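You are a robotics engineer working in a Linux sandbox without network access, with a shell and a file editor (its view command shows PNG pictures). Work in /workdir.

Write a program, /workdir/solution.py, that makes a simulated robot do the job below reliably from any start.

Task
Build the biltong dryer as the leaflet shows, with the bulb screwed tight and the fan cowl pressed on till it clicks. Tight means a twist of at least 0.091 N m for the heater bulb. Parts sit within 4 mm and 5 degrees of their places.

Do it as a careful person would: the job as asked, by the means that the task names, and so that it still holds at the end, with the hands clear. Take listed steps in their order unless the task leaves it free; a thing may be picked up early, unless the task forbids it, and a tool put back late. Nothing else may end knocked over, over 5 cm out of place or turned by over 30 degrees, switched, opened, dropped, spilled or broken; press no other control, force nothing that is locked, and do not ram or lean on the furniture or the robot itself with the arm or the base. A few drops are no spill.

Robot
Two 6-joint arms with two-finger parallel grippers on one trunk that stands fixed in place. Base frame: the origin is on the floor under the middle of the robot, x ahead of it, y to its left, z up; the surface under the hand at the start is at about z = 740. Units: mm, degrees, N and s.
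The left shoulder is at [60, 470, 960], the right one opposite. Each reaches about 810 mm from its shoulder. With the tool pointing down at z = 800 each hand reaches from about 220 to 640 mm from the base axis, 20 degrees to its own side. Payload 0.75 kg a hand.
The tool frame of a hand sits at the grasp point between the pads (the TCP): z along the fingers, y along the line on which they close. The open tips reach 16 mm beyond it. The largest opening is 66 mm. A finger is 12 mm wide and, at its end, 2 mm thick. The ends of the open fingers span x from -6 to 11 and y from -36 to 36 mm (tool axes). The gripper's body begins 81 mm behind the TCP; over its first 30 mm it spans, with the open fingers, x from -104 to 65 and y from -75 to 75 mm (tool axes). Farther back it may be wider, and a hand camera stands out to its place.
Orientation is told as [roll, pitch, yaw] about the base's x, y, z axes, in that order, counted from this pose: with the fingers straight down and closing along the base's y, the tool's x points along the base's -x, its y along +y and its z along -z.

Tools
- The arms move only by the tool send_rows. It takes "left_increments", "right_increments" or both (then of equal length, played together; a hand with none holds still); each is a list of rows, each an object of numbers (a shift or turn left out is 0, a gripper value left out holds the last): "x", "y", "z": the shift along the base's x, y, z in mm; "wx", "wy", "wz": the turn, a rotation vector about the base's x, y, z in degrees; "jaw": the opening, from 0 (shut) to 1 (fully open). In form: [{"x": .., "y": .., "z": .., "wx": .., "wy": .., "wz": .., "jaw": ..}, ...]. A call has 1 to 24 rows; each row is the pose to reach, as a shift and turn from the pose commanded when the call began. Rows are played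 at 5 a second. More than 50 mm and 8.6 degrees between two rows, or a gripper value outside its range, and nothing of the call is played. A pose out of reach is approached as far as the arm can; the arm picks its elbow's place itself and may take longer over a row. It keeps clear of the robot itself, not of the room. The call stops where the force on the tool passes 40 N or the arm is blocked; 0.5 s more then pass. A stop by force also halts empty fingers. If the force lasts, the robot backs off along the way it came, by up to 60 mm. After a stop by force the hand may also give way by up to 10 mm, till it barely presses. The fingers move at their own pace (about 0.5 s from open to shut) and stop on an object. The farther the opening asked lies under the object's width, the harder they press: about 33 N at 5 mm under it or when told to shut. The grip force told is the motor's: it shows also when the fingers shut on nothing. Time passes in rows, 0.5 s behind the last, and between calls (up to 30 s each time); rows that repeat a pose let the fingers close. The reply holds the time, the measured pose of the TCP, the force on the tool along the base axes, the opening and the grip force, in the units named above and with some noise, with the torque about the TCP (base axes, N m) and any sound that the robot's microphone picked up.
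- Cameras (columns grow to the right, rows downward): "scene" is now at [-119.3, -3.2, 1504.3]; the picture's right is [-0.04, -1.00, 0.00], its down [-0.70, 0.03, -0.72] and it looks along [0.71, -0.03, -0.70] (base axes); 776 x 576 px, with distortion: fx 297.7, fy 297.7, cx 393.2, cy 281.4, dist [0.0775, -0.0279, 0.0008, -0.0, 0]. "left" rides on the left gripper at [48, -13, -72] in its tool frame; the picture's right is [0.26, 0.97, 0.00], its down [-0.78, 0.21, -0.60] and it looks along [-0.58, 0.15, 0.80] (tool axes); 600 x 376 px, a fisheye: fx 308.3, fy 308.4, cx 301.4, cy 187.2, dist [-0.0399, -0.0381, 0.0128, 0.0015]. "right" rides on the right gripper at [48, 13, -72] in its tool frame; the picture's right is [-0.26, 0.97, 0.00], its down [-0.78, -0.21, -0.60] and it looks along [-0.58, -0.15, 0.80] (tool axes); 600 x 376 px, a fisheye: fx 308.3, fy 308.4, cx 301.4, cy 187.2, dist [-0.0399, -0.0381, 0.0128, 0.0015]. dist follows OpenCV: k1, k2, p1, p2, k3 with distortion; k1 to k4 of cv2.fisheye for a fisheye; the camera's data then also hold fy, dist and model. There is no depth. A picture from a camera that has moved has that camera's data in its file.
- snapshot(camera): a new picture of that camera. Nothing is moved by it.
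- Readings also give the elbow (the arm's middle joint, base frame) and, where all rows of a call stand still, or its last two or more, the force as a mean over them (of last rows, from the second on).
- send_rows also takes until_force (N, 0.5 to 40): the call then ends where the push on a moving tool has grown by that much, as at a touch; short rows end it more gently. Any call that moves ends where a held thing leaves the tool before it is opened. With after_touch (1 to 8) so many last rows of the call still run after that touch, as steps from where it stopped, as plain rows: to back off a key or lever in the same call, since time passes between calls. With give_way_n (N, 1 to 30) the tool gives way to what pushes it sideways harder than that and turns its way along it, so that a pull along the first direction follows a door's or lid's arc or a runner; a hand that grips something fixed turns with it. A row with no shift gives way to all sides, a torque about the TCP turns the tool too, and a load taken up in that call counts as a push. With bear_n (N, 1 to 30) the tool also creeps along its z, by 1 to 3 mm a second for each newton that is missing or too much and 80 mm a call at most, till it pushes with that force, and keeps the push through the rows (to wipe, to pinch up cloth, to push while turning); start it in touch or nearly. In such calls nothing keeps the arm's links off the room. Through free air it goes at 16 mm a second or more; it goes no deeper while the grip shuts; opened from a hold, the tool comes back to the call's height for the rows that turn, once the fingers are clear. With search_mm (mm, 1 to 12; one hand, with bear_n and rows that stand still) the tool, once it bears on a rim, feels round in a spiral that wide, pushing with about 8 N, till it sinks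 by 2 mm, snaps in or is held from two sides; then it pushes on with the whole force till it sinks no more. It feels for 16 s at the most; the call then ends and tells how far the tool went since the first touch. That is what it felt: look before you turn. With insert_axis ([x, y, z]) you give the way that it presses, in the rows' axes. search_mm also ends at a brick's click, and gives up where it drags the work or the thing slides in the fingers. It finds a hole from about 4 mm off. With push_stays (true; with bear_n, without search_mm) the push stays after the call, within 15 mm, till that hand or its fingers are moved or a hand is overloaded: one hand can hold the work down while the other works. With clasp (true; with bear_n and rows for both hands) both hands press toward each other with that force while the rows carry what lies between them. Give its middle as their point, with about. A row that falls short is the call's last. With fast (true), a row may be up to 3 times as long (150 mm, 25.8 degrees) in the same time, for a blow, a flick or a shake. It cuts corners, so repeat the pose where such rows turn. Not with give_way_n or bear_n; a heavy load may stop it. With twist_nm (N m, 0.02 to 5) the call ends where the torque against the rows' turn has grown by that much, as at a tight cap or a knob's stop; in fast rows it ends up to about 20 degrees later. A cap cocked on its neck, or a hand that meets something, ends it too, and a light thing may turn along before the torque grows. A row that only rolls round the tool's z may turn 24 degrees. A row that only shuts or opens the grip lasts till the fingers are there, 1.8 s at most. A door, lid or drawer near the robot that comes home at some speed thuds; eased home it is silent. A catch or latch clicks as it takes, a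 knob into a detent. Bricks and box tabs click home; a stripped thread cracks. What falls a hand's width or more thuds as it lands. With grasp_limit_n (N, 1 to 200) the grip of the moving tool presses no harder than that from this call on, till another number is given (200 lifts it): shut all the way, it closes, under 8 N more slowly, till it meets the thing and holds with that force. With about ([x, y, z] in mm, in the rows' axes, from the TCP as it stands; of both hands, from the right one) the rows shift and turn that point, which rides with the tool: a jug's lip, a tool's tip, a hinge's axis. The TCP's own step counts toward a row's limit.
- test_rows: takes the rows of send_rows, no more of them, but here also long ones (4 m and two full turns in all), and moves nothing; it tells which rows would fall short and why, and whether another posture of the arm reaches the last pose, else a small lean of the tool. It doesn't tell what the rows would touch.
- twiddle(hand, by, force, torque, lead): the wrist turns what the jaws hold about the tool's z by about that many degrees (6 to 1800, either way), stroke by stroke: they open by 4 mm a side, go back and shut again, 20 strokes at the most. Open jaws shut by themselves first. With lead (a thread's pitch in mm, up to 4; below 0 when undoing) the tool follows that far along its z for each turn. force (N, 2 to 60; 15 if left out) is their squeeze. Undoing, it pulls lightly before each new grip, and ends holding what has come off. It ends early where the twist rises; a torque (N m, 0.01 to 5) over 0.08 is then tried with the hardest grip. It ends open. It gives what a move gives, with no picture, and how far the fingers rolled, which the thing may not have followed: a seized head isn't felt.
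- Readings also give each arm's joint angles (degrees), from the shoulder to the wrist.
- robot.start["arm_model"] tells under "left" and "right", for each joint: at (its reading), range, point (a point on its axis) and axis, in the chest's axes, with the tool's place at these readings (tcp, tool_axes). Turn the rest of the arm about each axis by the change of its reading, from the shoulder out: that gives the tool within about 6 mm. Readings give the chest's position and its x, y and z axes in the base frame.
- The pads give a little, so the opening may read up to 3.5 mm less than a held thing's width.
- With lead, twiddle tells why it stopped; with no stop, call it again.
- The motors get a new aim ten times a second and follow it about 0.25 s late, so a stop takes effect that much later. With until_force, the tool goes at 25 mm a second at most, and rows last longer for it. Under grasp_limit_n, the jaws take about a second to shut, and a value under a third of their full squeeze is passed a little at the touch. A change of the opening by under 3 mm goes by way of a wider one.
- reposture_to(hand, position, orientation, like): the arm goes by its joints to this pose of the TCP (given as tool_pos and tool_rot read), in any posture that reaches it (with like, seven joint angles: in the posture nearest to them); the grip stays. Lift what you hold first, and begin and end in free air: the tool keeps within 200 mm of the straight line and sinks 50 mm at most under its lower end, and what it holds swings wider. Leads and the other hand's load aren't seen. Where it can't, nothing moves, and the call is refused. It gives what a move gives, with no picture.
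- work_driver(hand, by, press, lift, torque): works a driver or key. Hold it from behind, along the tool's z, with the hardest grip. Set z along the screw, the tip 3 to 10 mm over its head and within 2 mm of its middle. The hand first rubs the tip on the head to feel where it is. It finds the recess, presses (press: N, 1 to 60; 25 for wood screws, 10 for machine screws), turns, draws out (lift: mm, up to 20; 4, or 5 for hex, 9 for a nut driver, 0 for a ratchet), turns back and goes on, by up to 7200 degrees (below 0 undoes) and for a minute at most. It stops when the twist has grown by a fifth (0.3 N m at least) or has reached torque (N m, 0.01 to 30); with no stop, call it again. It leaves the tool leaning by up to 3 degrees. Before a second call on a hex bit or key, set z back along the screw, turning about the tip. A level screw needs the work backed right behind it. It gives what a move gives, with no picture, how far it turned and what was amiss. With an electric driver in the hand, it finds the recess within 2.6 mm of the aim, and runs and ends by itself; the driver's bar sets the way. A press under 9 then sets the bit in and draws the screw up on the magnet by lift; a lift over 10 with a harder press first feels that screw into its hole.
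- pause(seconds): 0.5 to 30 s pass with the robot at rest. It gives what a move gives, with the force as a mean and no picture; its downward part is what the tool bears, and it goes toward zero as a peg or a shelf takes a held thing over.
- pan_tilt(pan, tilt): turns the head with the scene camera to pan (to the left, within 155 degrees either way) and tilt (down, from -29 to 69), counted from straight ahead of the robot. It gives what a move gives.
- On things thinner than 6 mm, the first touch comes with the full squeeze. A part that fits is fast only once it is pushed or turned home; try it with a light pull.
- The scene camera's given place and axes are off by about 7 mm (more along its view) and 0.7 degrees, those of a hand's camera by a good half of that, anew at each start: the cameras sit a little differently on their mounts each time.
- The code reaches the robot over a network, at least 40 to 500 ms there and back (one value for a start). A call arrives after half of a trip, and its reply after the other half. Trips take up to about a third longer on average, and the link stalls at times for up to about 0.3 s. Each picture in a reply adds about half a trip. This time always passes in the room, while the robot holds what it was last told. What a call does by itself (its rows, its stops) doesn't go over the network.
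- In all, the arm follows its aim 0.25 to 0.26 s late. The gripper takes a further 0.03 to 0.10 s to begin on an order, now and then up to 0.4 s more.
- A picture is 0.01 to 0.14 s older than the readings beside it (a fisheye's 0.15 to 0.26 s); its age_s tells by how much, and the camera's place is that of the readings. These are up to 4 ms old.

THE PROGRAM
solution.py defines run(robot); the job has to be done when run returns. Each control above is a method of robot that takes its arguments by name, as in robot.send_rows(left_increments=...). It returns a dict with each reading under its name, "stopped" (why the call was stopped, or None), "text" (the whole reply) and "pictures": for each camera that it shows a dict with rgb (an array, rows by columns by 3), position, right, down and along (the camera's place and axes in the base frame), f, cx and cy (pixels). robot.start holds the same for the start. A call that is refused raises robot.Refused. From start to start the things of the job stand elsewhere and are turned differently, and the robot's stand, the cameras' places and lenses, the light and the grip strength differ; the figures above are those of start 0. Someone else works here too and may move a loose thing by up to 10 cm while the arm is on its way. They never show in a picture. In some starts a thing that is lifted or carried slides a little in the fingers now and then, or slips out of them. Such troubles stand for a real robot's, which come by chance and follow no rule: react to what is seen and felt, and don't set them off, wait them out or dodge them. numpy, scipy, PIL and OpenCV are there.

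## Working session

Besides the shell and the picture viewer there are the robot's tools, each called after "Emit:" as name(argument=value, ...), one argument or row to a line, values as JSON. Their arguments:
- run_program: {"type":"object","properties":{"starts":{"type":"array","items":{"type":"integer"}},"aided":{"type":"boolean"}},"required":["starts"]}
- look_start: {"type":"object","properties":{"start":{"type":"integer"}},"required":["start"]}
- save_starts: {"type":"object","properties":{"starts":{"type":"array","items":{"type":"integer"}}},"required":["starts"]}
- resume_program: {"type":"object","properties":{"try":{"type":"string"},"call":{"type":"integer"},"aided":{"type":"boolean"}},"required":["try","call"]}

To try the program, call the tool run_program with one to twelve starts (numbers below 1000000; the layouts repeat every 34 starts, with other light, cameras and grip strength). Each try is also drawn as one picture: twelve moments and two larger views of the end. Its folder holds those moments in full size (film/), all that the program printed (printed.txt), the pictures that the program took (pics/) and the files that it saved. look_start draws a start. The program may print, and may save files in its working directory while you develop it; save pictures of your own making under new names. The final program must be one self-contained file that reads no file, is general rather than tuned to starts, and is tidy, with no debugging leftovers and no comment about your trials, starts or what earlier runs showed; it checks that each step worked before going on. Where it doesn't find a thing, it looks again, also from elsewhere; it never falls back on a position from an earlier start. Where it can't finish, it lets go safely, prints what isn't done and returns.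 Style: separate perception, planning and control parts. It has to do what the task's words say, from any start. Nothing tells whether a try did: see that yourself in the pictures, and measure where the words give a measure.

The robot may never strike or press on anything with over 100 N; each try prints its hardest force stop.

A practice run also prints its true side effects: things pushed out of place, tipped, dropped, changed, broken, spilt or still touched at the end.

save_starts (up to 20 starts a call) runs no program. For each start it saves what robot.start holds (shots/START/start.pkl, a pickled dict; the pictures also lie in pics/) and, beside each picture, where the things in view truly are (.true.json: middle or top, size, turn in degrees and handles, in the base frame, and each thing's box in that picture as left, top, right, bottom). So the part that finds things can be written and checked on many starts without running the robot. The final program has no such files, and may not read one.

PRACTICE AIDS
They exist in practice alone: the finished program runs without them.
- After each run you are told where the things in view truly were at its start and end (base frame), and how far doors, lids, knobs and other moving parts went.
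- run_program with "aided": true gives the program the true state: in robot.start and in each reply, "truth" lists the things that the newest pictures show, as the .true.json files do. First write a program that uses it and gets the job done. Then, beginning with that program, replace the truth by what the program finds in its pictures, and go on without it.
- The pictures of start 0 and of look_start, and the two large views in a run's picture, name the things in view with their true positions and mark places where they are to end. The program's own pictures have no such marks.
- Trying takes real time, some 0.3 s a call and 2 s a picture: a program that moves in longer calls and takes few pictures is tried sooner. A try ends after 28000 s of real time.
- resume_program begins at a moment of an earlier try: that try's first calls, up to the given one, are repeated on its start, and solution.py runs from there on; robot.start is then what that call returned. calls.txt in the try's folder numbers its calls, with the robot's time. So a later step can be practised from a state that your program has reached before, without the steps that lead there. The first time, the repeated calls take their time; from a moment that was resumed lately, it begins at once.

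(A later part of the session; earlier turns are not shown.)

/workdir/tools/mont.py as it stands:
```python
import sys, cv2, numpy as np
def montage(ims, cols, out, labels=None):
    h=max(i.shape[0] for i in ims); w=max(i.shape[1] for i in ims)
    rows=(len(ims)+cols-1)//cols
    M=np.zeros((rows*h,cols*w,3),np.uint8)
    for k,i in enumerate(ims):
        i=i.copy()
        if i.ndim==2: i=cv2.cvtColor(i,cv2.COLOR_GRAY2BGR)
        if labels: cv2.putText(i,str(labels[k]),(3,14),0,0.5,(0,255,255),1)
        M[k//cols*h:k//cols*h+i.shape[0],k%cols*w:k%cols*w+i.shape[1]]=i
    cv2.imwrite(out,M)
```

```bash
cd /workdir; cat src/5_planning.py
```

```text
# ======================================================================================
# Planning: postures, paths and views
# ======================================================================================

JOINT_LEVERS = np.array([8.0, 8.0, 7.0, 4.0, 4.0, 2.5])  # roughly how far a degree in each joint moves the hand
ROOMY = 80.0


class Trouble(Exception):
    """A step that didn't work, or can't be done as things stand."""


def strain(joints):
    """How awkward postures are: near a joint's end, a straight elbow or a straight wrist. Infinite if unusable."""
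    room = np.minimum(joints - JOINT_LOW, JOINT_HIGH - joints).min(-1)
    bend, nod = joints[..., 2] - ELBOW_KINK, joints[..., 4]
    cost = sum((np.maximum(0, easy - angle) / scale) ** 2
               for angle, easy, scale in ((bend, 50, 18), (nod, 45, 18), (room, 16, 8)))
    return np.where((room > 6) & (bend > 17) & (nod > 17), cost, np.inf)


def way_length(start, goal):
    return norm((goal - start) * JOINT_LEVERS, axis=-1)


def clearance(centres, radii, obstacles, enough=ROOMY):
    """For each set of balls, the least distance to the obstacles."""
    room = np.full(centres.shape[:-1], float(enough))
    radii = np.broadcast_to(radii, room.shape)
    for thing in obstacles:
        local = apply(inv(thing.pose), centres)
        bounds = thing.kind.bounds
        near = (np.abs(local - bounds.middle) - bounds.half).max(-1) - radii < room.min(-1, keepdims=True)
        if near.any():
            gaps = np.min([solid.distance(local[near]) for solid in thing.kind.bulk], 0) - radii[near]
            room[near] = np.minimum(room[near], gaps)
    return room.min(-1)


class Space:
    """Where one arm can go with its fingers at a gap and with a load, which is given in the tool's frame."""

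    def __init__(self, hand, obstacles, gap, load=None):
        self.hand, self.obstacles, self.loaded = hand, obstacles, load is not None
        pieces = hand_pieces(np.eye(4), gap) + ([load] if load else [])
        self.centres = np.vstack([apply(piece.pose, piece.kind.beads[:, :3]) for piece in pieces])
        kinds = [piece.kind for piece in pieces] + [LOWER_LINK, UPPER_LINK]
        self.radii = np.concatenate([kind.beads[:, 3] for kind in kinds])

    def clearance(self, joints, enough=ROOMY, floor=TABLE_Z):
        _, upper, _, fore, _, tool = link_poses(self.hand, joints)
        centres = np.concatenate([apply(tool, self.centres), apply(fore, LOWER_LINK.beads[:, :3]),
                                  apply(upper, UPPER_LINK.beads[:, :3])], -2)
        return np.minimum(clearance(centres, self.radii, self.obstacles, enough),
                          (centres[..., 2] - self.radii).min(-1) - floor)

    def palm_room(self, joints, kind, pose):
        """How far the palm is from the table and from the thing between the fingers."""
        centres = apply(tool_pose(self.hand, joints), PALM.beads[:, :3])
        return np.minimum(clearance(centres, PALM.beads[:, 3], [Thing(kind, pose)]),
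                          (centres[..., 2] - PALM.beads[:, 3]).min(-1) - TABLE_Z) - 5

    def palm_clearance(self, joints):
        return clearance(apply(tool_pose(self.hand, joints), PALM.beads[:, :3]), PALM.beads[:, 3], self.obstacles, 40)

    def _waypoints(self, start, goal):
        """Postures above, inside and outside the direct way, with the hand leaning as it does at the ends."""
        share = np.linspace(0, 1, 5)[:, None]
        tools = tool_pose(self.hand, start + share * (goal - start))
        ups = unit(tools[0, 2, :3] + share * (tools[-1, 2, :3] - tools[0, 2, :3]))
        poses = []
        for tool, up in zip(tools, ups):
            level = displaced(tool, np.r_[0, 0, 0, np.degrees(np.cross(tool[:3, :3] @ up, [0, 0, 1]))])
            outward = (tool[:3, 3] - SHOULDER[self.hand]) * [1, 1, 0]
            for out, rise in grid([-220, -140, -70, 0, 60], [-40, 0, 30, 70, 120, 180, 240]):
                if norm(outward) + out > 200:
                    poses.append(move(*unit(outward) * out) @ move(z=rise) @ level)
        joints = joints_for(self.hand, np.array(poses))
        return joints[np.isfinite(strain(joints))]

    def path(self, start, goal, margin=30.0):
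        """Postures that lead from start to goal, as far from things as the ends allow, up to the margin."""
        ends = np.array([start, goal])
        end_room, end_ups = self.clearance(ends), tool_pose(self.hand, ends)[:, 2, :3]
        least_upright = np.cos(np.arccos(np.clip(end_ups[0] @ end_ups[1], -1, 1)) / 2 + np.radians(20))

        def free(joints, wanted):
            needed = np.minimum(wanted, (end_room - 1.5 + wanted / 200 * way_length(joints[:, None], ends)).min(1))
            upright = (tool_pose(self.hand, joints)[:, 2, :3] @ end_ups.T).max(1) > least_upright
            return (self.clearance(joints, wanted + 1) > needed) & (upright | (not self.loaded))

        def passable(a, b, wanted):
            return free(np.linspace(a, b, 3 + int(way_length(a, b) / 18)), wanted).all()

        if passable(start, goal, margin):
            return ends
        waypoints = self._waypoints(start, goal)
        for wanted in (margin, margin / 2, margin / 5):
            nodes = np.vstack([ends, waypoints[free(waypoints, wanted)]])
            lengths = way_length(nodes[:, None], nodes) + 40 + 2 * (ROOMY - self.clearance(nodes))
            checked = set()
            for _ in range(120):
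                before = dijkstra(lengths, indices=0, return_predecessors=True)[1]
                if before[1] < 0:
                    break
                route = [1]
                while route[0]:
                    route.insert(0, before[route[0]])
                for a, b in set(itertools.pairwise(route)) - checked:
                    if not passable(nodes[a], nodes[b], wanted):
                        lengths[a, b] = lengths[b, a] = np.inf
                        break
                    checked.add((a, b))
                else:
                    return nodes[route]
        raise Trouble(f"the {self.hand} arm finds no free way")


def straight_path(hand, start, goal):
    """Postures that take the tool along a straight line."""
    change = difference(goal, start)
    shares = np.linspace(0, 1, 2 + int(norm(change) / 8))
    joints = joints_for(hand, np.array([displaced(start, share * change) for share in shares]))
    if not np.all((joints > JOINT_LOW + 1) & (joints < JOINT_HIGH - 1)) or joints[:, 2].min() < ELBOW_KINK + 6:
        raise Trouble(f"the {hand} arm doesn't reach")
    return joints


def parking_posture(hand, swing=0.0):
    """High up beside the work, and out of the head's view of it."""
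    joints = joints_for(hand, move(300, 440 * SIDE[hand], 1075) @ FINGERS_DOWN)
    return joints * [1, 1, 1, 1, 1, 0] + [swing, 0, 0, 0, 0, 0]


def looking_postures(hand, mount, targets, distances, headings, dips):
    """Postures in which the camera has each target just beyond the fingertips."""
    cameras = (move(*np.transpose(targets)) @ turn(Z, headings) @ turn(Y, 90 + dips) @ move(z=-distances)
               @ turn(Y, -10) @ turn(Z, 90))
    return joints_for(hand, cameras @ inv(mount))


def visibility(camera, points, things):
    """How well a hand's camera at this pose would show each point, from 0 to 1."""
    offsets = points - camera[:3, 3]
    distance, rays = norm(offsets, axis=1), unit(offsets)
    local = rays @ camera[:3, :3]
    shown = (local[:, 2] > 0.62) & (np.abs(local[:, 1]) < 0.5)
    shown[shown] = first_hits(things, camera[:3, 3], rays[shown])[0] > distance[shown] - 3
    return shown * np.minimum(1, 260 / distance)


def watching_posture(space, mount, part, landmarks, facing):
    """A posture from which a hand sees a part and the landmarks well, looking roughly along or against facing."""
    chance, count = np.random.default_rng(0), 3000
    foot = part.pose[:3, 3]
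    targets = foot + chance.uniform(-50, 70, (count, 1)) * [0, 0, 1]
    headings = bearing(foot - SHOULDER[space.hand]) + chance.uniform(-110, 110, count)
    joints = looking_postures(space.hand, mount, targets, chance.uniform(160, 380, count), headings,
                              chance.uniform(15, 65, count))
    joints = joints[strain(joints) < 1][:500]
    joints = joints[space.clearance(joints) > 35][:70]
    if not len(joints):
        raise Trouble(f"the {space.hand} hand has no place to watch from")
    own = apply(part.pose, part.kind.bounds.corners * [1.1, 1.1, 0.7])
    marks = np.vstack([apply(thing.pose, thing.kind.bulk[0].corners) for thing in landmarks])

    def worth(posture):
        tool = tool_pose(space.hand, posture)
        shown = visibility(tool @ mount, np.vstack([own, marks]), space.obstacles + hand_pieces(tool, WIDEST_GAP)[:2])
        squareness = abs(unit((foot - (tool @ mount)[:3, 3]) * [1, 1, 0]) @ facing)
        return shown[:len(own)].mean() * (0.15 + shown[len(own):].mean()) * (0.6 + min(squareness, 0.8))

    return max(joints, key=worth)


class Tour:
    """Chooses views of the table for the hands, each showing most of what has been seen least."""

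    def __init__(self, table, area):
        points = grid(*[np.arange(low, high, 35) for low, high in area.T], [TABLE_Z + 35])
        self.table, self.points = table, points[table.distance(points) < 40]
        self.unseen = np.ones(len(self.points))
        self.visited = {hand: [] for hand in HANDS}
        self.chance = np.random.default_rng(0)

    def next_view(self, space, mount, landmarks, lowest, margin):
        """The next posture for a hand, unlike its earlier ones and with landmarks in view."""
        hand, count = space.hand, 1500
        targets = self.chance.choice(self.points, count)
        headings = bearing(targets - SHOULDER[hand]) + self.chance.uniform(-130, 130, count)
        joints = looking_postures(hand, mount, targets, self.chance.uniform(200, 400, count), headings,
                                  self.chance.uniform(45, 95, count))
        joints = joints[strain(joints) < 1]
        tips = tool_pose(hand, joints)[:, :3, 3]
        joints = joints[(tips[:, 2] > lowest) & (self.table.distance(tips + [60, 0, 0]) < -100)
                        & (norm((tips - SHOULDER[hand])[:, :2], axis=1) > 220)][:150]
        joints = joints[space.clearance(joints) > margin][:60]
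        if not len(joints):
            raise Trouble(f"the {hand} hand has no place to look from")
        corners = np.vstack([apply(thing.pose, thing.kind.bulk[0].corners) for thing in landmarks] + [self.points[:1]])
        shown = np.array([visibility(tool @ mount, np.vstack([self.points, corners]),
                                     space.obstacles + hand_pieces(tool, WIDEST_GAP)[:2]) for tool in tool_pose(hand, joints)])
        steepness = np.clip(1.3 * unit((tool_pose(hand, joints) @ mount)[:, None, :3, 3] - self.points)[..., 2], 0, 1)
        ground, marks = shown[:, :len(self.points)] * steepness, shown[:, len(self.points):]
        novelty = np.min([np.full(len(joints), 90.0)] + [norm((joints - earlier) * [0.5, 1, 1, 1, 1, 0.5], axis=1)
                                                         for earlier in self.visited[hand]], 0)
        best = np.argmax(ground @ self.unseen * novelty * (1 + np.minimum(marks.sum(1), 8)))
        self.unseen *= 1 - 0.7 * ground[best]
        self.visited[hand].append(joints[best])
        return joints[best]


# ======================================================================================
# Planning: grips, transfers and where to build
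# ======================================================================================

PINCH = move(3.5, 0, 10)
OPEN_TO_TAKE, OPEN_TO_LEAVE = 14.0, 7.0
STEADY = (BULB, DISH, SHIELD, ROD, LID, FAN, COWL)  # the kinds that can be set down on the bare table
Grip = collections.namedtuple("Grip", "hand pose width back_off")


class Grips:
    """The ways to hold a kind, as tool poses in its frame: one row for each turn after which it looks the same.

    A family is (width, x, y, height of the fingertips, turns about z, largest tilt, cost). The hand tilts about
    the line on which it closes, so that the pads stay flat on the thing.
    """

    def __init__(self, kind, lift, *families):
        variants = []
        for width, x, y, tips, yaws, most_tilt, cost in families:
            for yaw, tilt in grid(yaws, np.arange(-most_tilt, most_tilt + 1, 10)):
                cosine, sine = np.cos(np.radians(tilt)), abs(np.sin(np.radians(tilt)))
                pinch = move(x, y, tips + 7 * cosine + 5 * sine) @ turn(Z, yaw) @ FINGERS_DOWN @ turn(Y, tilt)
                depth = min((kind.height - tips) / (cosine + 1e-6), kind.bounds.half[:2].max() / (sine + 1e-6) + 7)
                variants.append((pinch @ inv(PINCH), width, depth + 25, cost + (tilt / 50) ** 2))
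        poses, self.widths, self.back_offs, self.costs = map(np.array, zip(*variants))
        self.poses = turn(Z, np.arange(0, 360, kind.period or 15))[:, None] @ poses
        self.lift = lift

    def choose(self, hand, row, variant):
        return Grip(hand, self.poses[row, variant], self.widths[variant], self.back_offs[variant])


GRIPS = {kind: Grips(kind, lift, *families) for kind, lift, *families in (
    (BASE, 40, (44.6, 0, 0, DECK + 2, np.arange(0, 180, 15), 60, 0)),
    (LID, 30, (49.8, 0, 0, LID_DECK + 2, (0, 90), 60, 0)),
    (BULB, 35, (25.6, 0, 0, 27, [0], 60, 0)),
    (DISH, 30, (45.4, 0, 0, 6, [90], 60, 0), (3, 21.2, 0, 7, (90, 270), 40, 3), (3, 0, 35.7, 7, (0, 180), 30, 4)),
    (SHIELD, 60, (54, 0, 0, 40, [0], 70, 0)),
    (POST, 35, (20, 0, 0, 155, [0], 90, 0)),
    (MESH, 50, (4, 0, 0, 142, [0], 60, 0)),
    (PANE, 50, *[(4, x, 0, 138, [0], 60 + abs(x) // 25 * 10, (x / 25) ** 2) for x in (-50, -25, 0, 25, 50)]),
    (ROD, 30, (9.5, 0, 0, 1, [0], 60, 0), (9.5, 25, 0, 1, [0], 60, 1), (9.5, -25, 0, 1, [0], 60, 1)),
    (FAN, 30, (38.6, 0, 0, 14, [0], 60, 0)),
    (COWL, 40, (57.7, 0, 0, 12, [0], 60, 0)))}


def handling_costs(hand, kind, pose, rise, obstacles=None, spare=0.0):
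    """What each grip costs for a thing at a pose, or at each of a stack; without obstacles, by posture alone."""
    grips = GRIPS[kind]
    tools = pose[..., None, None, :, :] @ grips.poses
    joints = joints_for(hand, np.stack([tools, tools @ move(z=-grips.back_offs), move(z=rise) @ tools]))
    costs = np.where((np.ptp(joints, axis=0).max(-1) < 70) & (np.abs(tools[..., 2, 1]) < 0.3), strain(joints).mean(0), np.inf)
    costs += np.nan_to_num(np.maximum(0, 90 - joints[0, ..., 2]) / 25) ** 2
    if obstacles is not None:
        for width in set(grips.widths):
            usable = np.isfinite(costs) & (grips.widths == width)
            space = Space(hand, obstacles, min(width + spare, WIDEST_GAP))
            postures = np.concatenate([joints, joints[:2].mean(0, keepdims=True)])[:, usable]
            room = np.minimum(space.clearance(postures, 12, TABLE_Z - 12).min(0), space.palm_room(postures[0], kind, pose))
            costs[usable] += np.where(room > 0.5, (12 - np.minimum(room, 12)) / 4, np.inf)
    return costs


class Transfer:
    """The best way for one hand to take a thing from a pose to a goal, entering it from a height above."""

    def __init__(self, hand, kind, pose, goal, height, obstacles):
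        grips = GRIPS[kind]
        taking = handling_costs(hand, kind, pose, grips.lift, obstacles, OPEN_TO_TAKE)
        leaving = handling_costs(hand, kind, goal, height, obstacles, OPEN_TO_LEAVE)
        costs = taking.min(0) + leaving.min(0) + grips.costs
        best = costs.argmin()
        self.cost, self.grip = costs[best], grips.choose(hand, taking[:, best].argmin(), best)
        self.goal = goal @ grips.poses[leaving[:, best].argmin(), best] @ inv(self.grip.pose)


def best_transfer(*task):
    return min((Transfer(hand, *task) for hand in HANDS), key=lambda transfer: transfer.cost)


def floor_gaps(kind, poses, things):
    """For each thing and each pose of a kind, how far their footprints are apart."""
    gaps = np.empty((len(things), len(poses)), np.float32)
    own = poses[:, :2, :2]
    for gap, thing in zip(gaps, things):
        sides = thing.pose[:2, :3] * thing.kind.bounds.half
        heading = turn(Z, bearing(max(sides.T, key=norm)))[:2, :2]
        axes = np.concatenate([own, np.broadcast_to(heading, own.shape)], 2)
        apart = np.abs(np.einsum("ni,nij->nj", thing.middle[:2] - poses[:, :2, 3], axes))
        gap[:] = (apart - kind.bounds.half[:2] @ np.abs(own.transpose(0, 2, 1) @ axes) - np.abs(sides.T @ axes).sum(1)).max(1)
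    return gaps


def lies_on(upper, lower):
    beads = upper.kind.beads
    return upper.middle[2] > lower.middle[2] + 4 and clearance(apply(upper.pose, beads[:, :3]), beads[:, 3], [lower]) < 4 \
        and upper.pose[2, 3] > lower.pose[2, 3] + 4


def edge_gaps(kind, poses, table):
    return -table.distance(apply(poses, kind.bounds.corners[::2])).max(1)


def resting_place(kind, pose, goal, table, obstacles, keep_out):
    """A transfer to a free pose on the table from which a thing best gets on to its goal."""
    grips = GRIPS[kind]
    x, y, yaw = grid(*[np.arange(low, high, 20) for low, high in WORK_AREA.T], np.arange(0, kind.period or 1, 15)).T
    poses = move(x, y, TABLE_Z) @ turn(Z, yaw)
    room = np.minimum(floor_gaps(kind, poses, obstacles + keep_out).min(0), edge_gaps(kind, poses, table))
    reach = np.array([norm(poses[:, :2, 3] - SHOULDER[hand][:2], axis=1) for hand in HANDS])
    chance = np.random.default_rng(0)
    some = np.concatenate([chance.permutation(np.flatnonzero((room > 12) & (reach.min(0) > 240) & (within < 660)))[:70]
                           for within in (reach.max(0), reach.min(0))])
    poses, to, on = poses[some], [], []
    for hand in HANDS:
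        there = handling_costs(hand, kind, poses, grips.lift).min(1) + grips.costs
        to.append(there + handling_costs(hand, kind, pose, grips.lift, obstacles, OPEN_TO_TAKE).min(0))
        on.append(there + handling_costs(hand, kind, goal, ENTRIES[kind].height).min(0))
    later = np.minimum(np.min(on, (0, 2)), 30) - np.minimum(room[some], 60) / 20
    order = np.argsort(np.min(to, (0, 2)) + later)
    for batch in np.array_split(order[:30], 5):
        choices = [(best_transfer(kind, pose, poses[i], grips.lift, obstacles), later[i]) for i in batch]
        if any(np.isfinite(transfer.cost) for transfer, _ in choices):
            return min(choices, key=lambda choice: choice[0].cost + choice[1])[0]
    raise Trouble(f"the {kind.name} can't be taken anywhere")


def allotment(parts, goals):
    """Which of like parts goes to which goal, and what that costs, for each row of goals."""
    kind = parts[0].kind
    grips, costs = GRIPS[kind], 60.0
    for hand in HANDS:
        taking = handling_costs(hand, kind, np.array([part.pose for part in parts]), grips.lift).min(-2)
        leaving = handling_costs(hand, kind, goals, ENTRIES[kind].height).min(-2) + grips.costs
        direct = (leaving[..., None, :] + taking).min(-1)
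        costs = np.minimum(costs, np.minimum(direct, leaving.min(-1, keepdims=True) + (3 if kind in STEADY else 40)))
    orders = np.array(list(itertools.permutations(range(len(parts)), goals.shape[-3])))
    totals = costs[..., np.arange(goals.shape[-3]), orders].sum(-1)
    return orders[totals.argmin(-1)], totals.min(-1)


def screwing_postures(hand, bulb):
    """Postures with the tool on the axis of a bulb, or of each of a stack, and the wrist's last joint at its middle."""
    return joints_for(hand, bulb @ move(z=40) @ FINGERS_DOWN) * [1, 1, 1, 1, 1, 0]


def screwing_start(space, bulb, stroke):
    """The posture on a bulb from which a clockwise stroke has the most room."""
    middles = np.arange(-80, 81, 20)
    spins = middles[:, None] + SIDE[space.hand] * np.linspace(stroke, -stroke, 12) / 2
    postures = screwing_postures(space.hand, bulb) + spins[..., None] * np.eye(6)[5]
    return postures[np.argmax(space.palm_clearance(postures).min(1) - np.abs(middles) / 50), 0]


def building_costs(bases, things):
    """How awkward the whole build is with the base at each pose."""
    costs = 2 * np.minimum(50, np.min([strain(screwing_postures(hand, bases @ PLACES[BULB][0])) for hand in HANDS], 0))
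    for kind in (POST, MESH, PANE, ROD, LID, FAN):
        parts = [thing for thing in things if thing.kind is kind]
        if parts:
            costs += np.concatenate([allotment(parts, batch[:, None] @ PLACES[kind][:len(parts)])[1]
                                     for batch in np.array_split(bases, 1 + len(bases) // 60)])
    return costs


def cheapest_ways(tolls, start):
    """Costs and predecessors of the cheapest ways through a 3-D grid whose last axis is a ring."""
    index = np.arange(tolls.size).reshape(tolls.shape)
    free = np.flatnonzero(np.isfinite(tolls))
    steps = grid(*[(-1, 0, 1)] * 3)[:13].astype(int)
    ends = np.array([np.roll(index, step, (0, 1, 2)).flat[free] for step in steps])
    costs = norm(steps, axis=1)[:, None] * (tolls.flat[free] + tolls.flat[ends]) / 2
    usable = np.isfinite(costs)
    graph = csr_matrix((costs[usable], (np.broadcast_to(free, ends.shape)[usable], ends[usable])), (tolls.size,) * 2)
    return dijkstra(graph, directed=False, indices=start, return_predecessors=True)


def base_route(base, things, table):
    """The poses through which to slide the base to where both hands build best, and the things in its way."""
    offsets = np.arange(-70, 70) * 10.0
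    xs, ys = (at + offsets[np.abs(at + offsets - middle) < span] for at, middle, span in zip(base.middle, (500, 150), (300, 400)))
    x, y, yaw = grid(xs, ys, bearing(base.pose[:3, 0]) + np.arange(0, 180, 5)).T
    poses = move(x, y, base.pose[2, 3]) @ turn(Z, yaw)
    start = np.argmin(np.hypot(x - base.middle[0], y - base.middle[1]))
    loose = [thing for thing in things if thing.kind in STEADY]
    fixed = [thing for thing in things if thing not in loose + [base]]
    fixed_gaps, loose_gaps = floor_gaps(BASE, poses, fixed), floor_gaps(BASE, poses, loose)
    room = np.minimum(fixed_gaps.min(0), edge_gaps(BASE, poses, table) + 8)
    touched = loose_gaps < np.clip(loose_gaps[:, [start]] - 1, 0, 9)
    efforts = np.array([6.0 if thing.kind is LID else 2.5 for thing in loose])
    tolls = np.where(room > min(5, room[start] - 1), 0.05 + 0.02 * np.maximum(0, 15 - room) + 0.1 * efforts @ touched, np.inf)
    tolls = tolls.reshape(len(xs), len(ys), -1)
    tolls[[0, -1]] = tolls[:, [0, -1]] = np.inf
    lengths, before = cheapest_ways(tolls, start)
    reach = np.max([np.hypot(x - at[0], y - at[1]) for at in SHOULDER.values()], 0)
    ends = np.flatnonzero(np.isfinite(lengths) & (room > 12))
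    ends = np.r_[start, np.random.default_rng(0).permutation(ends[np.argsort(reach[ends])][:9000])[:500]]
    tall = [thing.middle[2] + thing.kind.bounds.half[2] > TABLE_Z + 80 for thing in fixed]
    costs = building_costs(poses[ends], things) + np.maximum(0, 50 - fixed_gaps[tall][:, ends].min(0)) / 10
    choices = []
    for end, cost in zip(ends, costs):
        route = [end]
        while route[0] != start:
            route.insert(0, before[route[0]])
        in_way = touched[:, route].any(1)
        squeeze = np.maximum(0, min(12, room[start]) - room[route].min()) / 3
        choices.append((cost + efforts @ in_way + squeeze + 0.04 * len(route) + 2 * (end != start), route, in_way))
    _, route, in_way = min(choices, key=lambda choice: choice[0])
    return (move(x[route], y[route], base.pose[2, 3]) @ turn(Z, np.unwrap(yaw[route], period=180)),
            list(itertools.compress(loose, in_way)))


def sliding_grip(route, obstacles):
    """The grip on the base that takes it farthest along a route, and the number of poses that it gets through."""
    grips, choices = GRIPS[BASE], []
    for hand in HANDS:
        taking = handling_costs(hand, BASE, route[0], 0, obstacles, OPEN_TO_TAKE) + grips.costs
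        joints = joints_for(hand, route[:, None, None] @ grips.poses)
        strains = np.where(np.abs(np.diff(joints, axis=0, prepend=joints[:1])).max(-1) < 30, strain(joints), np.inf)
        counts = np.isfinite(np.cumsum(strains, 0)).sum(0)
        costs = taking + np.nan_to_num(strains, posinf=0).mean(0) + 20 * (counts < len(route)) - counts
        space = Space(hand, obstacles, grips.widths[0] + OPEN_TO_LEAVE)
        for i, j in zip(*np.unravel_index(np.argsort(costs, None)[:25], costs.shape)):
            if np.isfinite(costs[i, j]):
                count = np.cumprod(space.clearance(joints[:counts[i, j], i, j], 10) > 3).sum()
                choices.append((costs[i, j] + 20 * (count < counts[i, j]) + counts[i, j] - count, grips.choose(hand, i, j), count))
    if not choices:
        raise Trouble("no hand can take hold of the base")
    return min(choices, key=lambda choice: choice[0])[1:]


# ======================================================================================
# Planning: how each part goes in
# ======================================================================================

class Entry:
    """A part's way into its place. The arms are less exact than the fits, so most parts go in leaning:
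    one corner dips in where there is room, is swept home, and then guides the rest.

    height: how far above its place the part is brought. rim: the height below which it is in.
    corner, slopes: the leading corner, and how steeply the part rises from it along x and y.
    stops, sweep, finish: points (x, y, z, share of the slopes) of that corner, counted outward and up from
    its place. The arm settles at each stop, and finishes only if the part is in after the sweep.
    """

    def __init__(self, height, rim, stops, sweep, finish, corner=(0, 0), slopes=(0, 0), push=0.0):
        self.push = push
        self.height, self.rim, self.stops, self.sweep, self.finish = height, rim, stops, sweep, finish
        self.corner, self.slopes = np.array(corner), np.array(slopes)
        self.tolerance = np.array([1.2, 1.2, 0.9, 0.8, 0.8, 0.5] if sweep else [0.8, 0.8, 2, 0.8, 0.8, 0.6])

    def lead(self, sides):
        return move(*self.corner * sides)

    def poses(self, points, sides):
        """The part's poses in its place's frame, when the corner on these sides of x and y leads."""
        tilt = np.r_[0, 0, 0, (self.slopes * sides)[::-1] * [-1, 1], 0]
        return np.array([move(*(self.corner + (x, y)) * sides, z) @ from_twist(share * tilt) @ inv(self.lead(sides))
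                         for x, y, z, share in points])

    def best_sides(self, space, goal, hold):
        """The sides that can lead, easiest first."""
        choices = grid([-1, 1], [-1, 1])
        joints = joints_for(space.hand, goal @ [self.poses(self.stops + self.sweep, sides) for sides in choices] @ inv(hold))
        costs = strain(joints).max(1) - space.clearance(np.nan_to_num(joints), 25).min(1) / 4
        if not np.isfinite(costs).any():
            raise Trouble(f"the {space.hand} arm doesn't reach the place")
        return [choices[i] for i in np.argsort(costs) if costs[i] < costs.min() + 2]


def straight_entry(height, rim, stir):
    """Short parts go straight down, and are stirred round under light pressure till they drop in."""
    turns = np.arange(17) / 8
    radii, depths = np.interp(turns, (0, 1, 2), (0, stir, 0)), np.interp(turns, (0, 1.3, 2), (rim - 1, rim - 3, 0))
    spiral = np.c_[radii * np.cos(2 * np.pi * turns), radii * np.sin(2 * np.pi * turns), depths, 0 * turns]
    return Entry(height, rim, [(0, 0, rim + 6, 0)], [], spiral)


def panel_entry(half_length, slope):
    """The posts rock at a touch. Each is pushed back by an edge, and falls onto it as that slides past the slot."""
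    def shake(z, share):
        return [(0, y, z, share) for y in (0, 3.5, -3.5, 2, 0)]

    return Entry(185, 167.7, [(-10, 0, 176, 1), (-10, 0, 160, 1)],
                 shake(160, 1) + [(7.5, 0, 160, 1), (7.5, 0, 157, 0)] + shake(152, 0),
                 [(0, 0, 0, 0)], (half_length, 0), (slope, 0))


ENTRIES = {
    BULB: straight_entry(35, 8, 3),
    DISH: straight_entry(28, 4, 2.5),
    SHIELD: straight_entry(72, 9, 1.5),
    POST: Entry(40, 22.3, [(-5, -5, 27, 1)], [(-5, -5, 19, 1), (4, 4, 17.5, 1), (5, 5, 12, 0.55)],
                [(1, 1, 6, 0), (0, 0, 0, 0)], (10, 10), (11.5, 11.5), push=1.5),
    MESH: panel_entry(49, 10),
    PANE: panel_entry(84, 6),
    ROD: straight_entry(30, 8, 0),
    LID: Entry(30, 8, [(5, 5, 17, 1), (5, 5, 3.5, 1)], [(-3, -3, 3, 1), (-2.5, -2.5, 0, 0)], [(0, 0, 0, 0)], (100, 65), (3, 4.5)),
    FAN: Entry(32, 12.3, [(-3, -3, 19, 1), (-3, -3, 10, 1)], [(3, 3, 7, 1), (2, 2, 3, 0)], [(0, 0, 0, 0)], (20, 20), (8, 8)),
    COWL: Entry(45, 12.3, [(2, 2, 29, 1), (2, 2, 10, 1)], [(-3, -3, 8, 1), (-2, -2, 3, 0)], [(0, 0, 0, 0)], (25, 25), (6, 6)),
}
```

```bash
cd /workdir; cat src/2_kit.py; cat tools/dev.py; cat tools/lg.sh
```

```text
# ======================================================================================
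# The kit, and the robot's own shape
# ======================================================================================

# Colours. DARK and BRIGHT go by lightness alone, METAL mirrors whatever is near, and the
# outline of an UNSEEN solid isn't looked for.
GREEN, WOOD, BROWN, RED, WHITE, BLACK, BLUE, DARK, BRIGHT, METAL, UNSEEN = range(11)
WIDEST_GAP = 66.2


class Kind:
    """The shape of a thing, with its origin in the middle of its foot.

    period: the turn about z after which it looks the same; 0 if it is round.
    probes: (colour, weight, points) that tell it from other things in a picture.
    holds: (kind, pose) of the parts that come standing in it.
    mass: what the hand bears of it, in kg.
    """

    def __init__(self, name, period, solids, probes=(), holds=(), beads=None, mass=0.03):
        self.name, self.period, self.solids, self.probes, self.holds = name, period, solids, probes, holds
        self.mass = mass
        self.bulk = [solid for solid in solids if not solid.is_mark]
        corners = np.vstack([solid.corners for solid in solids])
        self.bounds = Solid(UNSEEN, grid(*zip(corners.min(0), corners.max(0))), rounded=not period)
        self.radius = norm(self.bounds.half)
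        self.height = corners[:, 2].max()
        self.beads = np.vstack([solid.beads(8.0) for solid in self.bulk]) if beads is None else beads


class Thing:
    def __init__(self, kind, pose):
        self.kind, self.pose = kind, pose

    @property
    def middle(self):
        return apply(self.pose, self.kind.bounds.middle)[0]


def mark(colour, length, width, z, x=0.0, y=0.0):
    return box(colour, length, width, z - 0.05, z + 0.05, x, y)


def round_mark(colour, radius, z):
    return drum(colour, radius, z - 0.05, z + 0.05)


def walls(colour, length, width, thickness, bottom, top):
    return [wall for s in (-0.5, 0.5) for wall in (
        box(colour, length, thickness, bottom, top, y=s * (width - thickness)),
        box(colour, thickness, width, bottom, top, x=s * (length - thickness)))]


def patch(length, width, z, count=5):
    return grid(np.linspace(-length, length, count) / 2, np.linspace(-width, width, count) / 2, [z])


def border(length, width, z, count=7):
    points = patch(length, width, z, count)
    return points[np.isclose(np.abs(points[:, :2]) * 2, [length, width]).any(1)]


def finger_beads():
    heights = np.array([16, 12, 8, 3, -3, -10, -19, -30, -44, -60])
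    front, back, inner, outer = (np.interp(-heights, [-17, 20, 45, 70], sizes) for sizes in (
        (-2, -15, -24, -30), (9.5, 18, 29, 32), (0, 1, 6, 8), (2, 18, 27, 28)))
    return np.array([(x, (i + o) / 2, z, (o - i) / 2) for z, f, b, i, o in zip(heights, front, back, inner, outer)
                     for x in np.linspace(f + (o - i) / 2, b - (o - i) / 2, 3)])


DECK, HOLDER_TOP, LID_DECK, COLLAR_TOP, NOTCH_FLOOR = 30.3, 47.3, 16.0, 28.3, 154.0
SOCKETS = grid([-90, 90], [-55, 55], [DECK])

BASE = Kind("base", 180,
            [box(WOOD, 229.6, 159.6, 0, DECK), drum(WHITE, 22.3, DECK, 39.4), drum(WHITE, 16.3, 39.4, HOLDER_TOP),
             round_mark(DARK, 7.5, HOLDER_TOP)] + [mark(DARK, 20.9, 20.9, z, x, y) for x, y, z in SOCKETS],
            [(WOOD, 0.5, border(214, 144, 30)), (WOOD, -0.4, border(250, 180, 30)), (DARK, 0.3, SOCKETS),
             (DARK, -0.3, border(214, 144, 30)), (WHITE, 0.2, circle(14, 42, 8))], mass=0.25)
LID = Kind("lid", 180,
           [box(WOOD, 226, 156, 0, LID_DECK), box(UNSEEN, 49.8, 49.8, LID_DECK, COLLAR_TOP)]
           + walls(BRIGHT, 49.8, 49.8, 3.9, COLLAR_TOP - 0.05, COLLAR_TOP + 0.05),
           [(WOOD, 0.8, border(210, 140, 16)), (WOOD, -0.5, border(244, 174, 16)),
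            (DARK, 0.2, patch(24, 24, 28, 3)), (DARK, -0.3, border(180, 110, 16, 3))], mass=0.36)
BULB = Kind("bulb", 0,
            [drum(UNSEEN, 7, 0, 18), lathe(WHITE, (7.7, 18), (12.8, 27.4), (12.8, 46.4), (6, 53.7))],
            [(WHITE, 1.0, circle(7, 37, 8)), (WHITE, -1.0, circle(23, 37))])
DISH = Kind("dish", 180, walls(WHITE, 45.4, 74.4, 3, 0, 17.6) + [box(WHITE, 44, 73, 0, 3)],
            [(WHITE, 1.0, patch(38, 68, 17)), (WHITE, -1.0, border(58, 88, 17))])
SHIELD = Kind("shield", 0,
              [drum(UNSEEN, 27, 0, 61), lathe(WHITE, (27.2, 60.8), (27.2, 61), (10, 65.5))],
              [(WHITE, 1.0, np.vstack([circle(21, 61, 16), circle(10, 61, 8)])), (WHITE, -1.0, circle(34, 61))])
POST = Kind("post", 90,
            [box(METAL, 20, 20, 0, 190), mark(BRIGHT, 10.2, 10.2, 190)]
            + [slot for s in (-10, 10) for slot in (box(DARK, 5, 0.1, 0, 190, y=s), box(DARK, 0.1, 5, 0, 190, x=s))]
            + [mark(BRIGHT, 7.4, 7.4, 190, x, y) for x, y in grid([-6.25, 6.25], [-6.25, 6.25])],
            [(BRIGHT, 1.0, patch(12, 12, 190, 3)), (BRIGHT, -1.0, border(32, 32, 190, 5))], mass=0.1)
MESH = Kind("mesh panel", 180, [box(WOOD, 97.7, 4, 0, 165.2), box(BLACK, 66, 4.1, 27.3, 137.6)])
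PANE = Kind("notched pane", 180,
            [box(BLUE, 168, 4, 0, NOTCH_FLOOR)]
            + [box(BLUE, size, 4, NOTCH_FLOOR, 165.2, x) for x, size in ((-70, 28), (-25, 38), (25, 38), (70, 28))])
ROD = Kind("rod", 180, [Solid(WOOD, np.vstack([circle(4.75, -60.5, 16), circle(4.75, 60.5, 16)])[:, ::-1] + [0, 0, 5])],
           [(WOOD, 1.0, grid(np.linspace(-56, 56, 17), [0], [8])),
            (WOOD, -1.0, grid(np.linspace(-56, 56, 9), [-12, 12], [8])), (WOOD, -0.2, grid([-76, -68, 68, 76], [0], [8]))])
FAN = Kind("fan", 90, [box(BLACK, 38.6, 38.6, 0, 24.3), round_mark(WHITE, 7.3, 24.3)],
           [(BLACK, 0.7, border(31, 31, 24, 5)), (BLACK, -0.7, border(56, 56, 24)), (WHITE, 0.3, patch(4, 4, 24, 2))])
COWL = Kind("cowl", 90, [box(RED, 58, 58, 0, 31.5)], [(RED, 1.0, patch(48, 48, 30)), (RED, -1.0, border(72, 72, 30))])

# The leaflet's steps in their order, with each part's place on the base.
PLACES = {
    BULB: [move(z=39)],
    DISH: [move(x, 0, DECK - 4) for x in (-54, 54)],
    SHIELD: [move(z=DECK)],
    POST: [move(x, y, 8) for x, y, _ in SOCKETS],
    MESH: [move(x, 0, DECK) @ turn(Z, 90) for x in (-90, 90)],
    PANE: [move(0, y, DECK) for y in (-55, 55)],
    ROD: [move(x, 0, DECK + NOTCH_FLOOR) @ turn(Z, 90) for x in (-50, 0, 50)],
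    LID: [move(z=190)],
    FAN: [move(z=190 + LID_DECK)],
    COWL: [move(z=190 + LID_DECK)],
}

STAND = Kind("post stand", 180, [box(BROWN, 239.7, 78.6, 0, 32.2)],
             [(BROWN, 0.6, patch(224, 64, 32, 7)), (BROWN, -0.5, border(260, 100, 32)),
              (BRIGHT, 0.5, grid([-90, -30, 30, 90], [-3, 3], [200])),
              (BRIGHT, -0.5, grid([-110, -60, 0, 60, 110], [-20, 0, 20], [200]))],
             [(POST, move(x, 0, 10)) for x in (-90, -30, 30, 90)])
RACK = Kind("panel rack", 360, [box(BROWN, 140, 160, 0, 12.5)] + [box(UNSEEN, 15, 156, 12.5, 48, x) for x in (-29, 29)],
            [(WOOD, 0.25, grid(np.linspace(-42, 42, 5), [-60, -20], [168])),
             (WOOD, 0.25, grid([-41, 41], [-60], [60, 120])), (WOOD, -0.3, grid([-20, 0, 20], [-60], [60, 120])),
             (BLUE, 0.25, grid([-70, -25, 25, 70], [20, 60], [168])),
             (BROWN, 0.25, grid([-62, -50, 50, 62], [-74], [12])), (BROWN, -0.25, grid([-80, -40, 0, 40, 80], [-100], [12]))],
            [(kind, move(0, y, 13.5)) for kind, y in ((MESH, -60), (MESH, -20), (PANE, 20), (PANE, 60))])
TRAY = Kind("tray", 360,
            [box(BROWN, 163.6, 111.2, 0, 8.3), drum(BROWN, 13, 8.3, 21, 62), drum(DARK, 7.5, 20.95, 21.05, 62)]
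            + [box(BROWN, 12, 104, 8.3, 20, x) for x in (-73, 17)],
            [(BROWN, 0.9, patch(150, 98, 8, 7)), (BROWN, -0.9, border(180, 128, 8)),
             (DARK, 0.3, grid([62], [0], [21])), (DARK, -0.3, grid([-40], [-20, 20], [8]))])
LEAFLET = Kind("leaflet", 360,
               [Solid(WHITE, [(x, y + t, z) for x in (-210, 210) for y, z in ((0, 2), (143, 266)) for t in (0, 3)]),
                Solid(UNSEEN, [(x, y, z) for x in (-209, 209) for y, z in ((4, 0), (190, 0), (144, 260))])],
               [(colour, weight, apply(move(0, 70, 132) @ turn(X, 61.6), points).round()) for colour in (WHITE, BRIGHT)
                for weight, points in ((0.4, patch(390, 270, 0, 7)), (0.4, border(400, 280, 0)), (-0.7, border(450, 330, 0)))])

PLATFORM = Thing(Kind("platform", 360, [box(UNSEEN, 580, 1210, 700, 835, -112)]), np.eye(4))
FINGER = Kind("finger", 360,
              [Solid(BLACK, [(-1.1, 0, 16.9), (8.9, 0, 16.9), (-0.1, 1.9, 16.9), (8.9, 1.9, 16.9),
                             (-23.26, 6.12, -45), (-20.3, 18, -45), (16.3, 4, -20), (16.3, 17.9, -20)]),
               Solid(UNSEEN, np.vstack([grid([-10, 17], [5, 19], [-21]), grid([-18, 29], [7, 26], [-44]),
                                        grid([-30, 30], [9, 27], [-75])]))], beads=finger_beads())


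def arm_piece(name, solids):
    return Kind(name, 360, solids, beads=np.vstack([solid.beads(40.0) * [1, 1, 1, 1.2] for solid in solids]))


PALM = arm_piece("palm", [box(UNSEEN, 80, 156, -105, -75), box(UNSEEN, 34, 56, -100, -68, 48),
                          box(UNSEEN, 90, 62, -138, -95, -85), box(UNSEEN, 70, 70, -235, -105)])
LOWER_LINK = arm_piece("forearm", [box(UNSEEN, 66, 66, -30, FOREARM)])
UPPER_LINK = arm_piece("upper arm", [box(UNSEEN, 80, 80, 0, UPPER_ARM + 20, -15)])


def hand_pieces(tool, gap):
    """Both fingers and the palm, as things."""
    mirror = np.diag([1.0, -1.0, 1.0, 1.0])
    return [Thing(FINGER, tool @ move(y=gap / 2)), Thing(FINGER, tool @ mirror @ move(y=gap / 2)), Thing(PALM, tool)]


def arm_pieces(hand, joints, gap):
    _, upper, _, fore, _, tool = link_poses(hand, joints)
    return hand_pieces(tool, gap) + [Thing(LOWER_LINK, fore), Thing(UPPER_LINK, upper)]
# development harness: exec'd after the sources
import pickle,time,os,sys,traceback,io,gzip
np.set_printoptions(precision=2,suppress=True,linewidth=200)
from mont import montage
_f=None
def log(*a):
    global _f
    if os.environ.get('STDOUT'): return print(*a)
    if _f is None: _f=open('log.txt','a')
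    print(*a,file=_f,flush=True)
KNOWN=('clock','left_','right_','chest','head pan','right joints','left joints','stops so far','stopped in')
def extra(rep): return [l for l in rep['text'].split('\n') if l.strip() and not l.startswith(KNOWN)]
class Spy:
    def __init__(s,robot,n=0):
        s.r=robot; s.n=n; s.start=robot.start; s.Refused=robot.Refused; s.shop=None; s.truth=robot.start.get('truth'); s.f=open('replies.pkl','wb'); pickle.dump(('start',{},dict(robot.start)),s.f); s.cpu=time.process_time(); s.quiet=False
    def __getattr__(s,name):
        def call(**kw):
            cpu=time.process_time()-s.cpu; t=time.time()
            try: rep=getattr(s.r,name)(**kw)
            except s.Refused as e:
                s.n+=1; log('#%d'%s.n,name,'REFUSED',e); raise
            s.n+=1; s.last=rep
            if rep.get('truth'): s.truth=rep['truth']
            pickle.dump((name,kw,dict(rep)),s.f); s.f.flush()
            h=kw.get('hand') or next((k[:-11] for k in kw if k.endswith('_increments')),None)
            o={k:v for k,v in kw.items() if not k.endswith('_increments') and k not in('hand','position','orientation')}
            if h: log('#%d'%s.n,name[:4],h[0],len(kw.get(h+'_increments',[])),'cpu%.1f'%cpu,'t%.1f'%rep['clock'],rep[h+'_tool_pos'],'F',rep[h+'_ft_force'],'gap',rep[h+'_finger_gap'],o or '',(rep['stopped'] or '').replace('(the readings are from after the stop)','').replace('the commanded pose is now the measured one','CM'),extra(rep) or '')
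            else: log('#%d'%s.n,name,'cpu%.1f'%cpu,o)
            s.cpu=time.process_time(); return rep
        return call
def replies(run):
    f=open('/workdir/runs/%s/replies.pkl'%run,'rb'); out=[]
    while True:
        try: out.append(pickle.load(f))
        except Exception: return out
class _P(pickle.Pickler):
    def persistent_id(s,o):
        if isinstance(o,Kind): return ('k',o.name)
        if o is PLATFORM: return ('p',)
        if isinstance(o,Spy): return ('r',)
        if isinstance(o,type) and globals().get(o.__name__) is o and o.__module__==Thing.__module__: return ('c',o.__name__)
def save(o,name):
    with open(name,'wb') as f: _P(f).dump(o)
def restore(path,robot=None):
    kinds={k.name:k for k in globals().values() if isinstance(k,Kind)}
    class U(pickle.Unpickler):
        def persistent_load(s,i): return kinds[i[1]] if i[0]=='k' else PLATFORM if i[0]=='p' else globals()[i[1]] if i[0]=='c' else robot
    return U(open(path if path[0]=='/' else '/workdir/runs/'+path,'rb')).load()
def checkpoint(shop,tag=''):
    save(shop,'ck%d.pkl'%shop.robot.n); log('CHECKPOINT',shop.robot.n,tag)
def desc(t): return '%s %s yaw %.1f lean %.1f %s'%(t.kind.name,t.middle.round(1),bearing(t.pose[:3,0]),lean(t.pose),np.array(getattr(t,'note',[])))
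def draw(pic,outs=(),things=(),z=1,flip=True):
    im=cv2.resize(pic.rgb[...,::-1],None,fx=z,fy=z,interpolation=cv2.INTER_CUBIC)
    for t in things:
        for s in t.kind.solids:
            for a,b in s.outline(apply(inv(t.pose),pic.eye)[0]):
                P=apply(t.pose,np.linspace(a,b,8)); u=pic.project(P)
                if abs(u).max()<1500 and (unit(P-pic.eye)@pic.pose[:3,2]).min()>.2: cv2.polylines(im,[np.round(((u+.5)*z-.5)*16).astype(np.int32)],False,(255,0,255),1,cv2.LINE_AA,4)
    for o in outs:
        if o.picture is pic and len(o.points):
            for u,a in zip(o.pixels(),o.agreeing()): cv2.circle(im,tuple(np.round((u+.5)*z-.5).astype(int)),1,(255,0,0) if a else (0,0,255),-1)
    return np.ascontiguousarray(im[::-1,::-1]) if pic.fisheye and flip else im
PICS=[]
_dev=Eyes.develop
def _develop(self,camera,data):
    p=_dev(self,camera,data); p.name='%s%d'%(camera,getattr(self.robot,'n',0)); PICS.append(p); del PICS[:-30]; return p
Eyes.develop=_develop
#!/bin/bash
# lg.sh RUN [from-pattern]: the log without plain calls
grep -v -E '^#[0-9]+ (snapshot|pan_tilt)' /workdir/runs/$1/log.txt | grep -v -E '^#.* gap [0-9.-]+ *$' | grep -v '^  settled' | cut -c1-${2:-200} | sed 's/  */ /g'
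```

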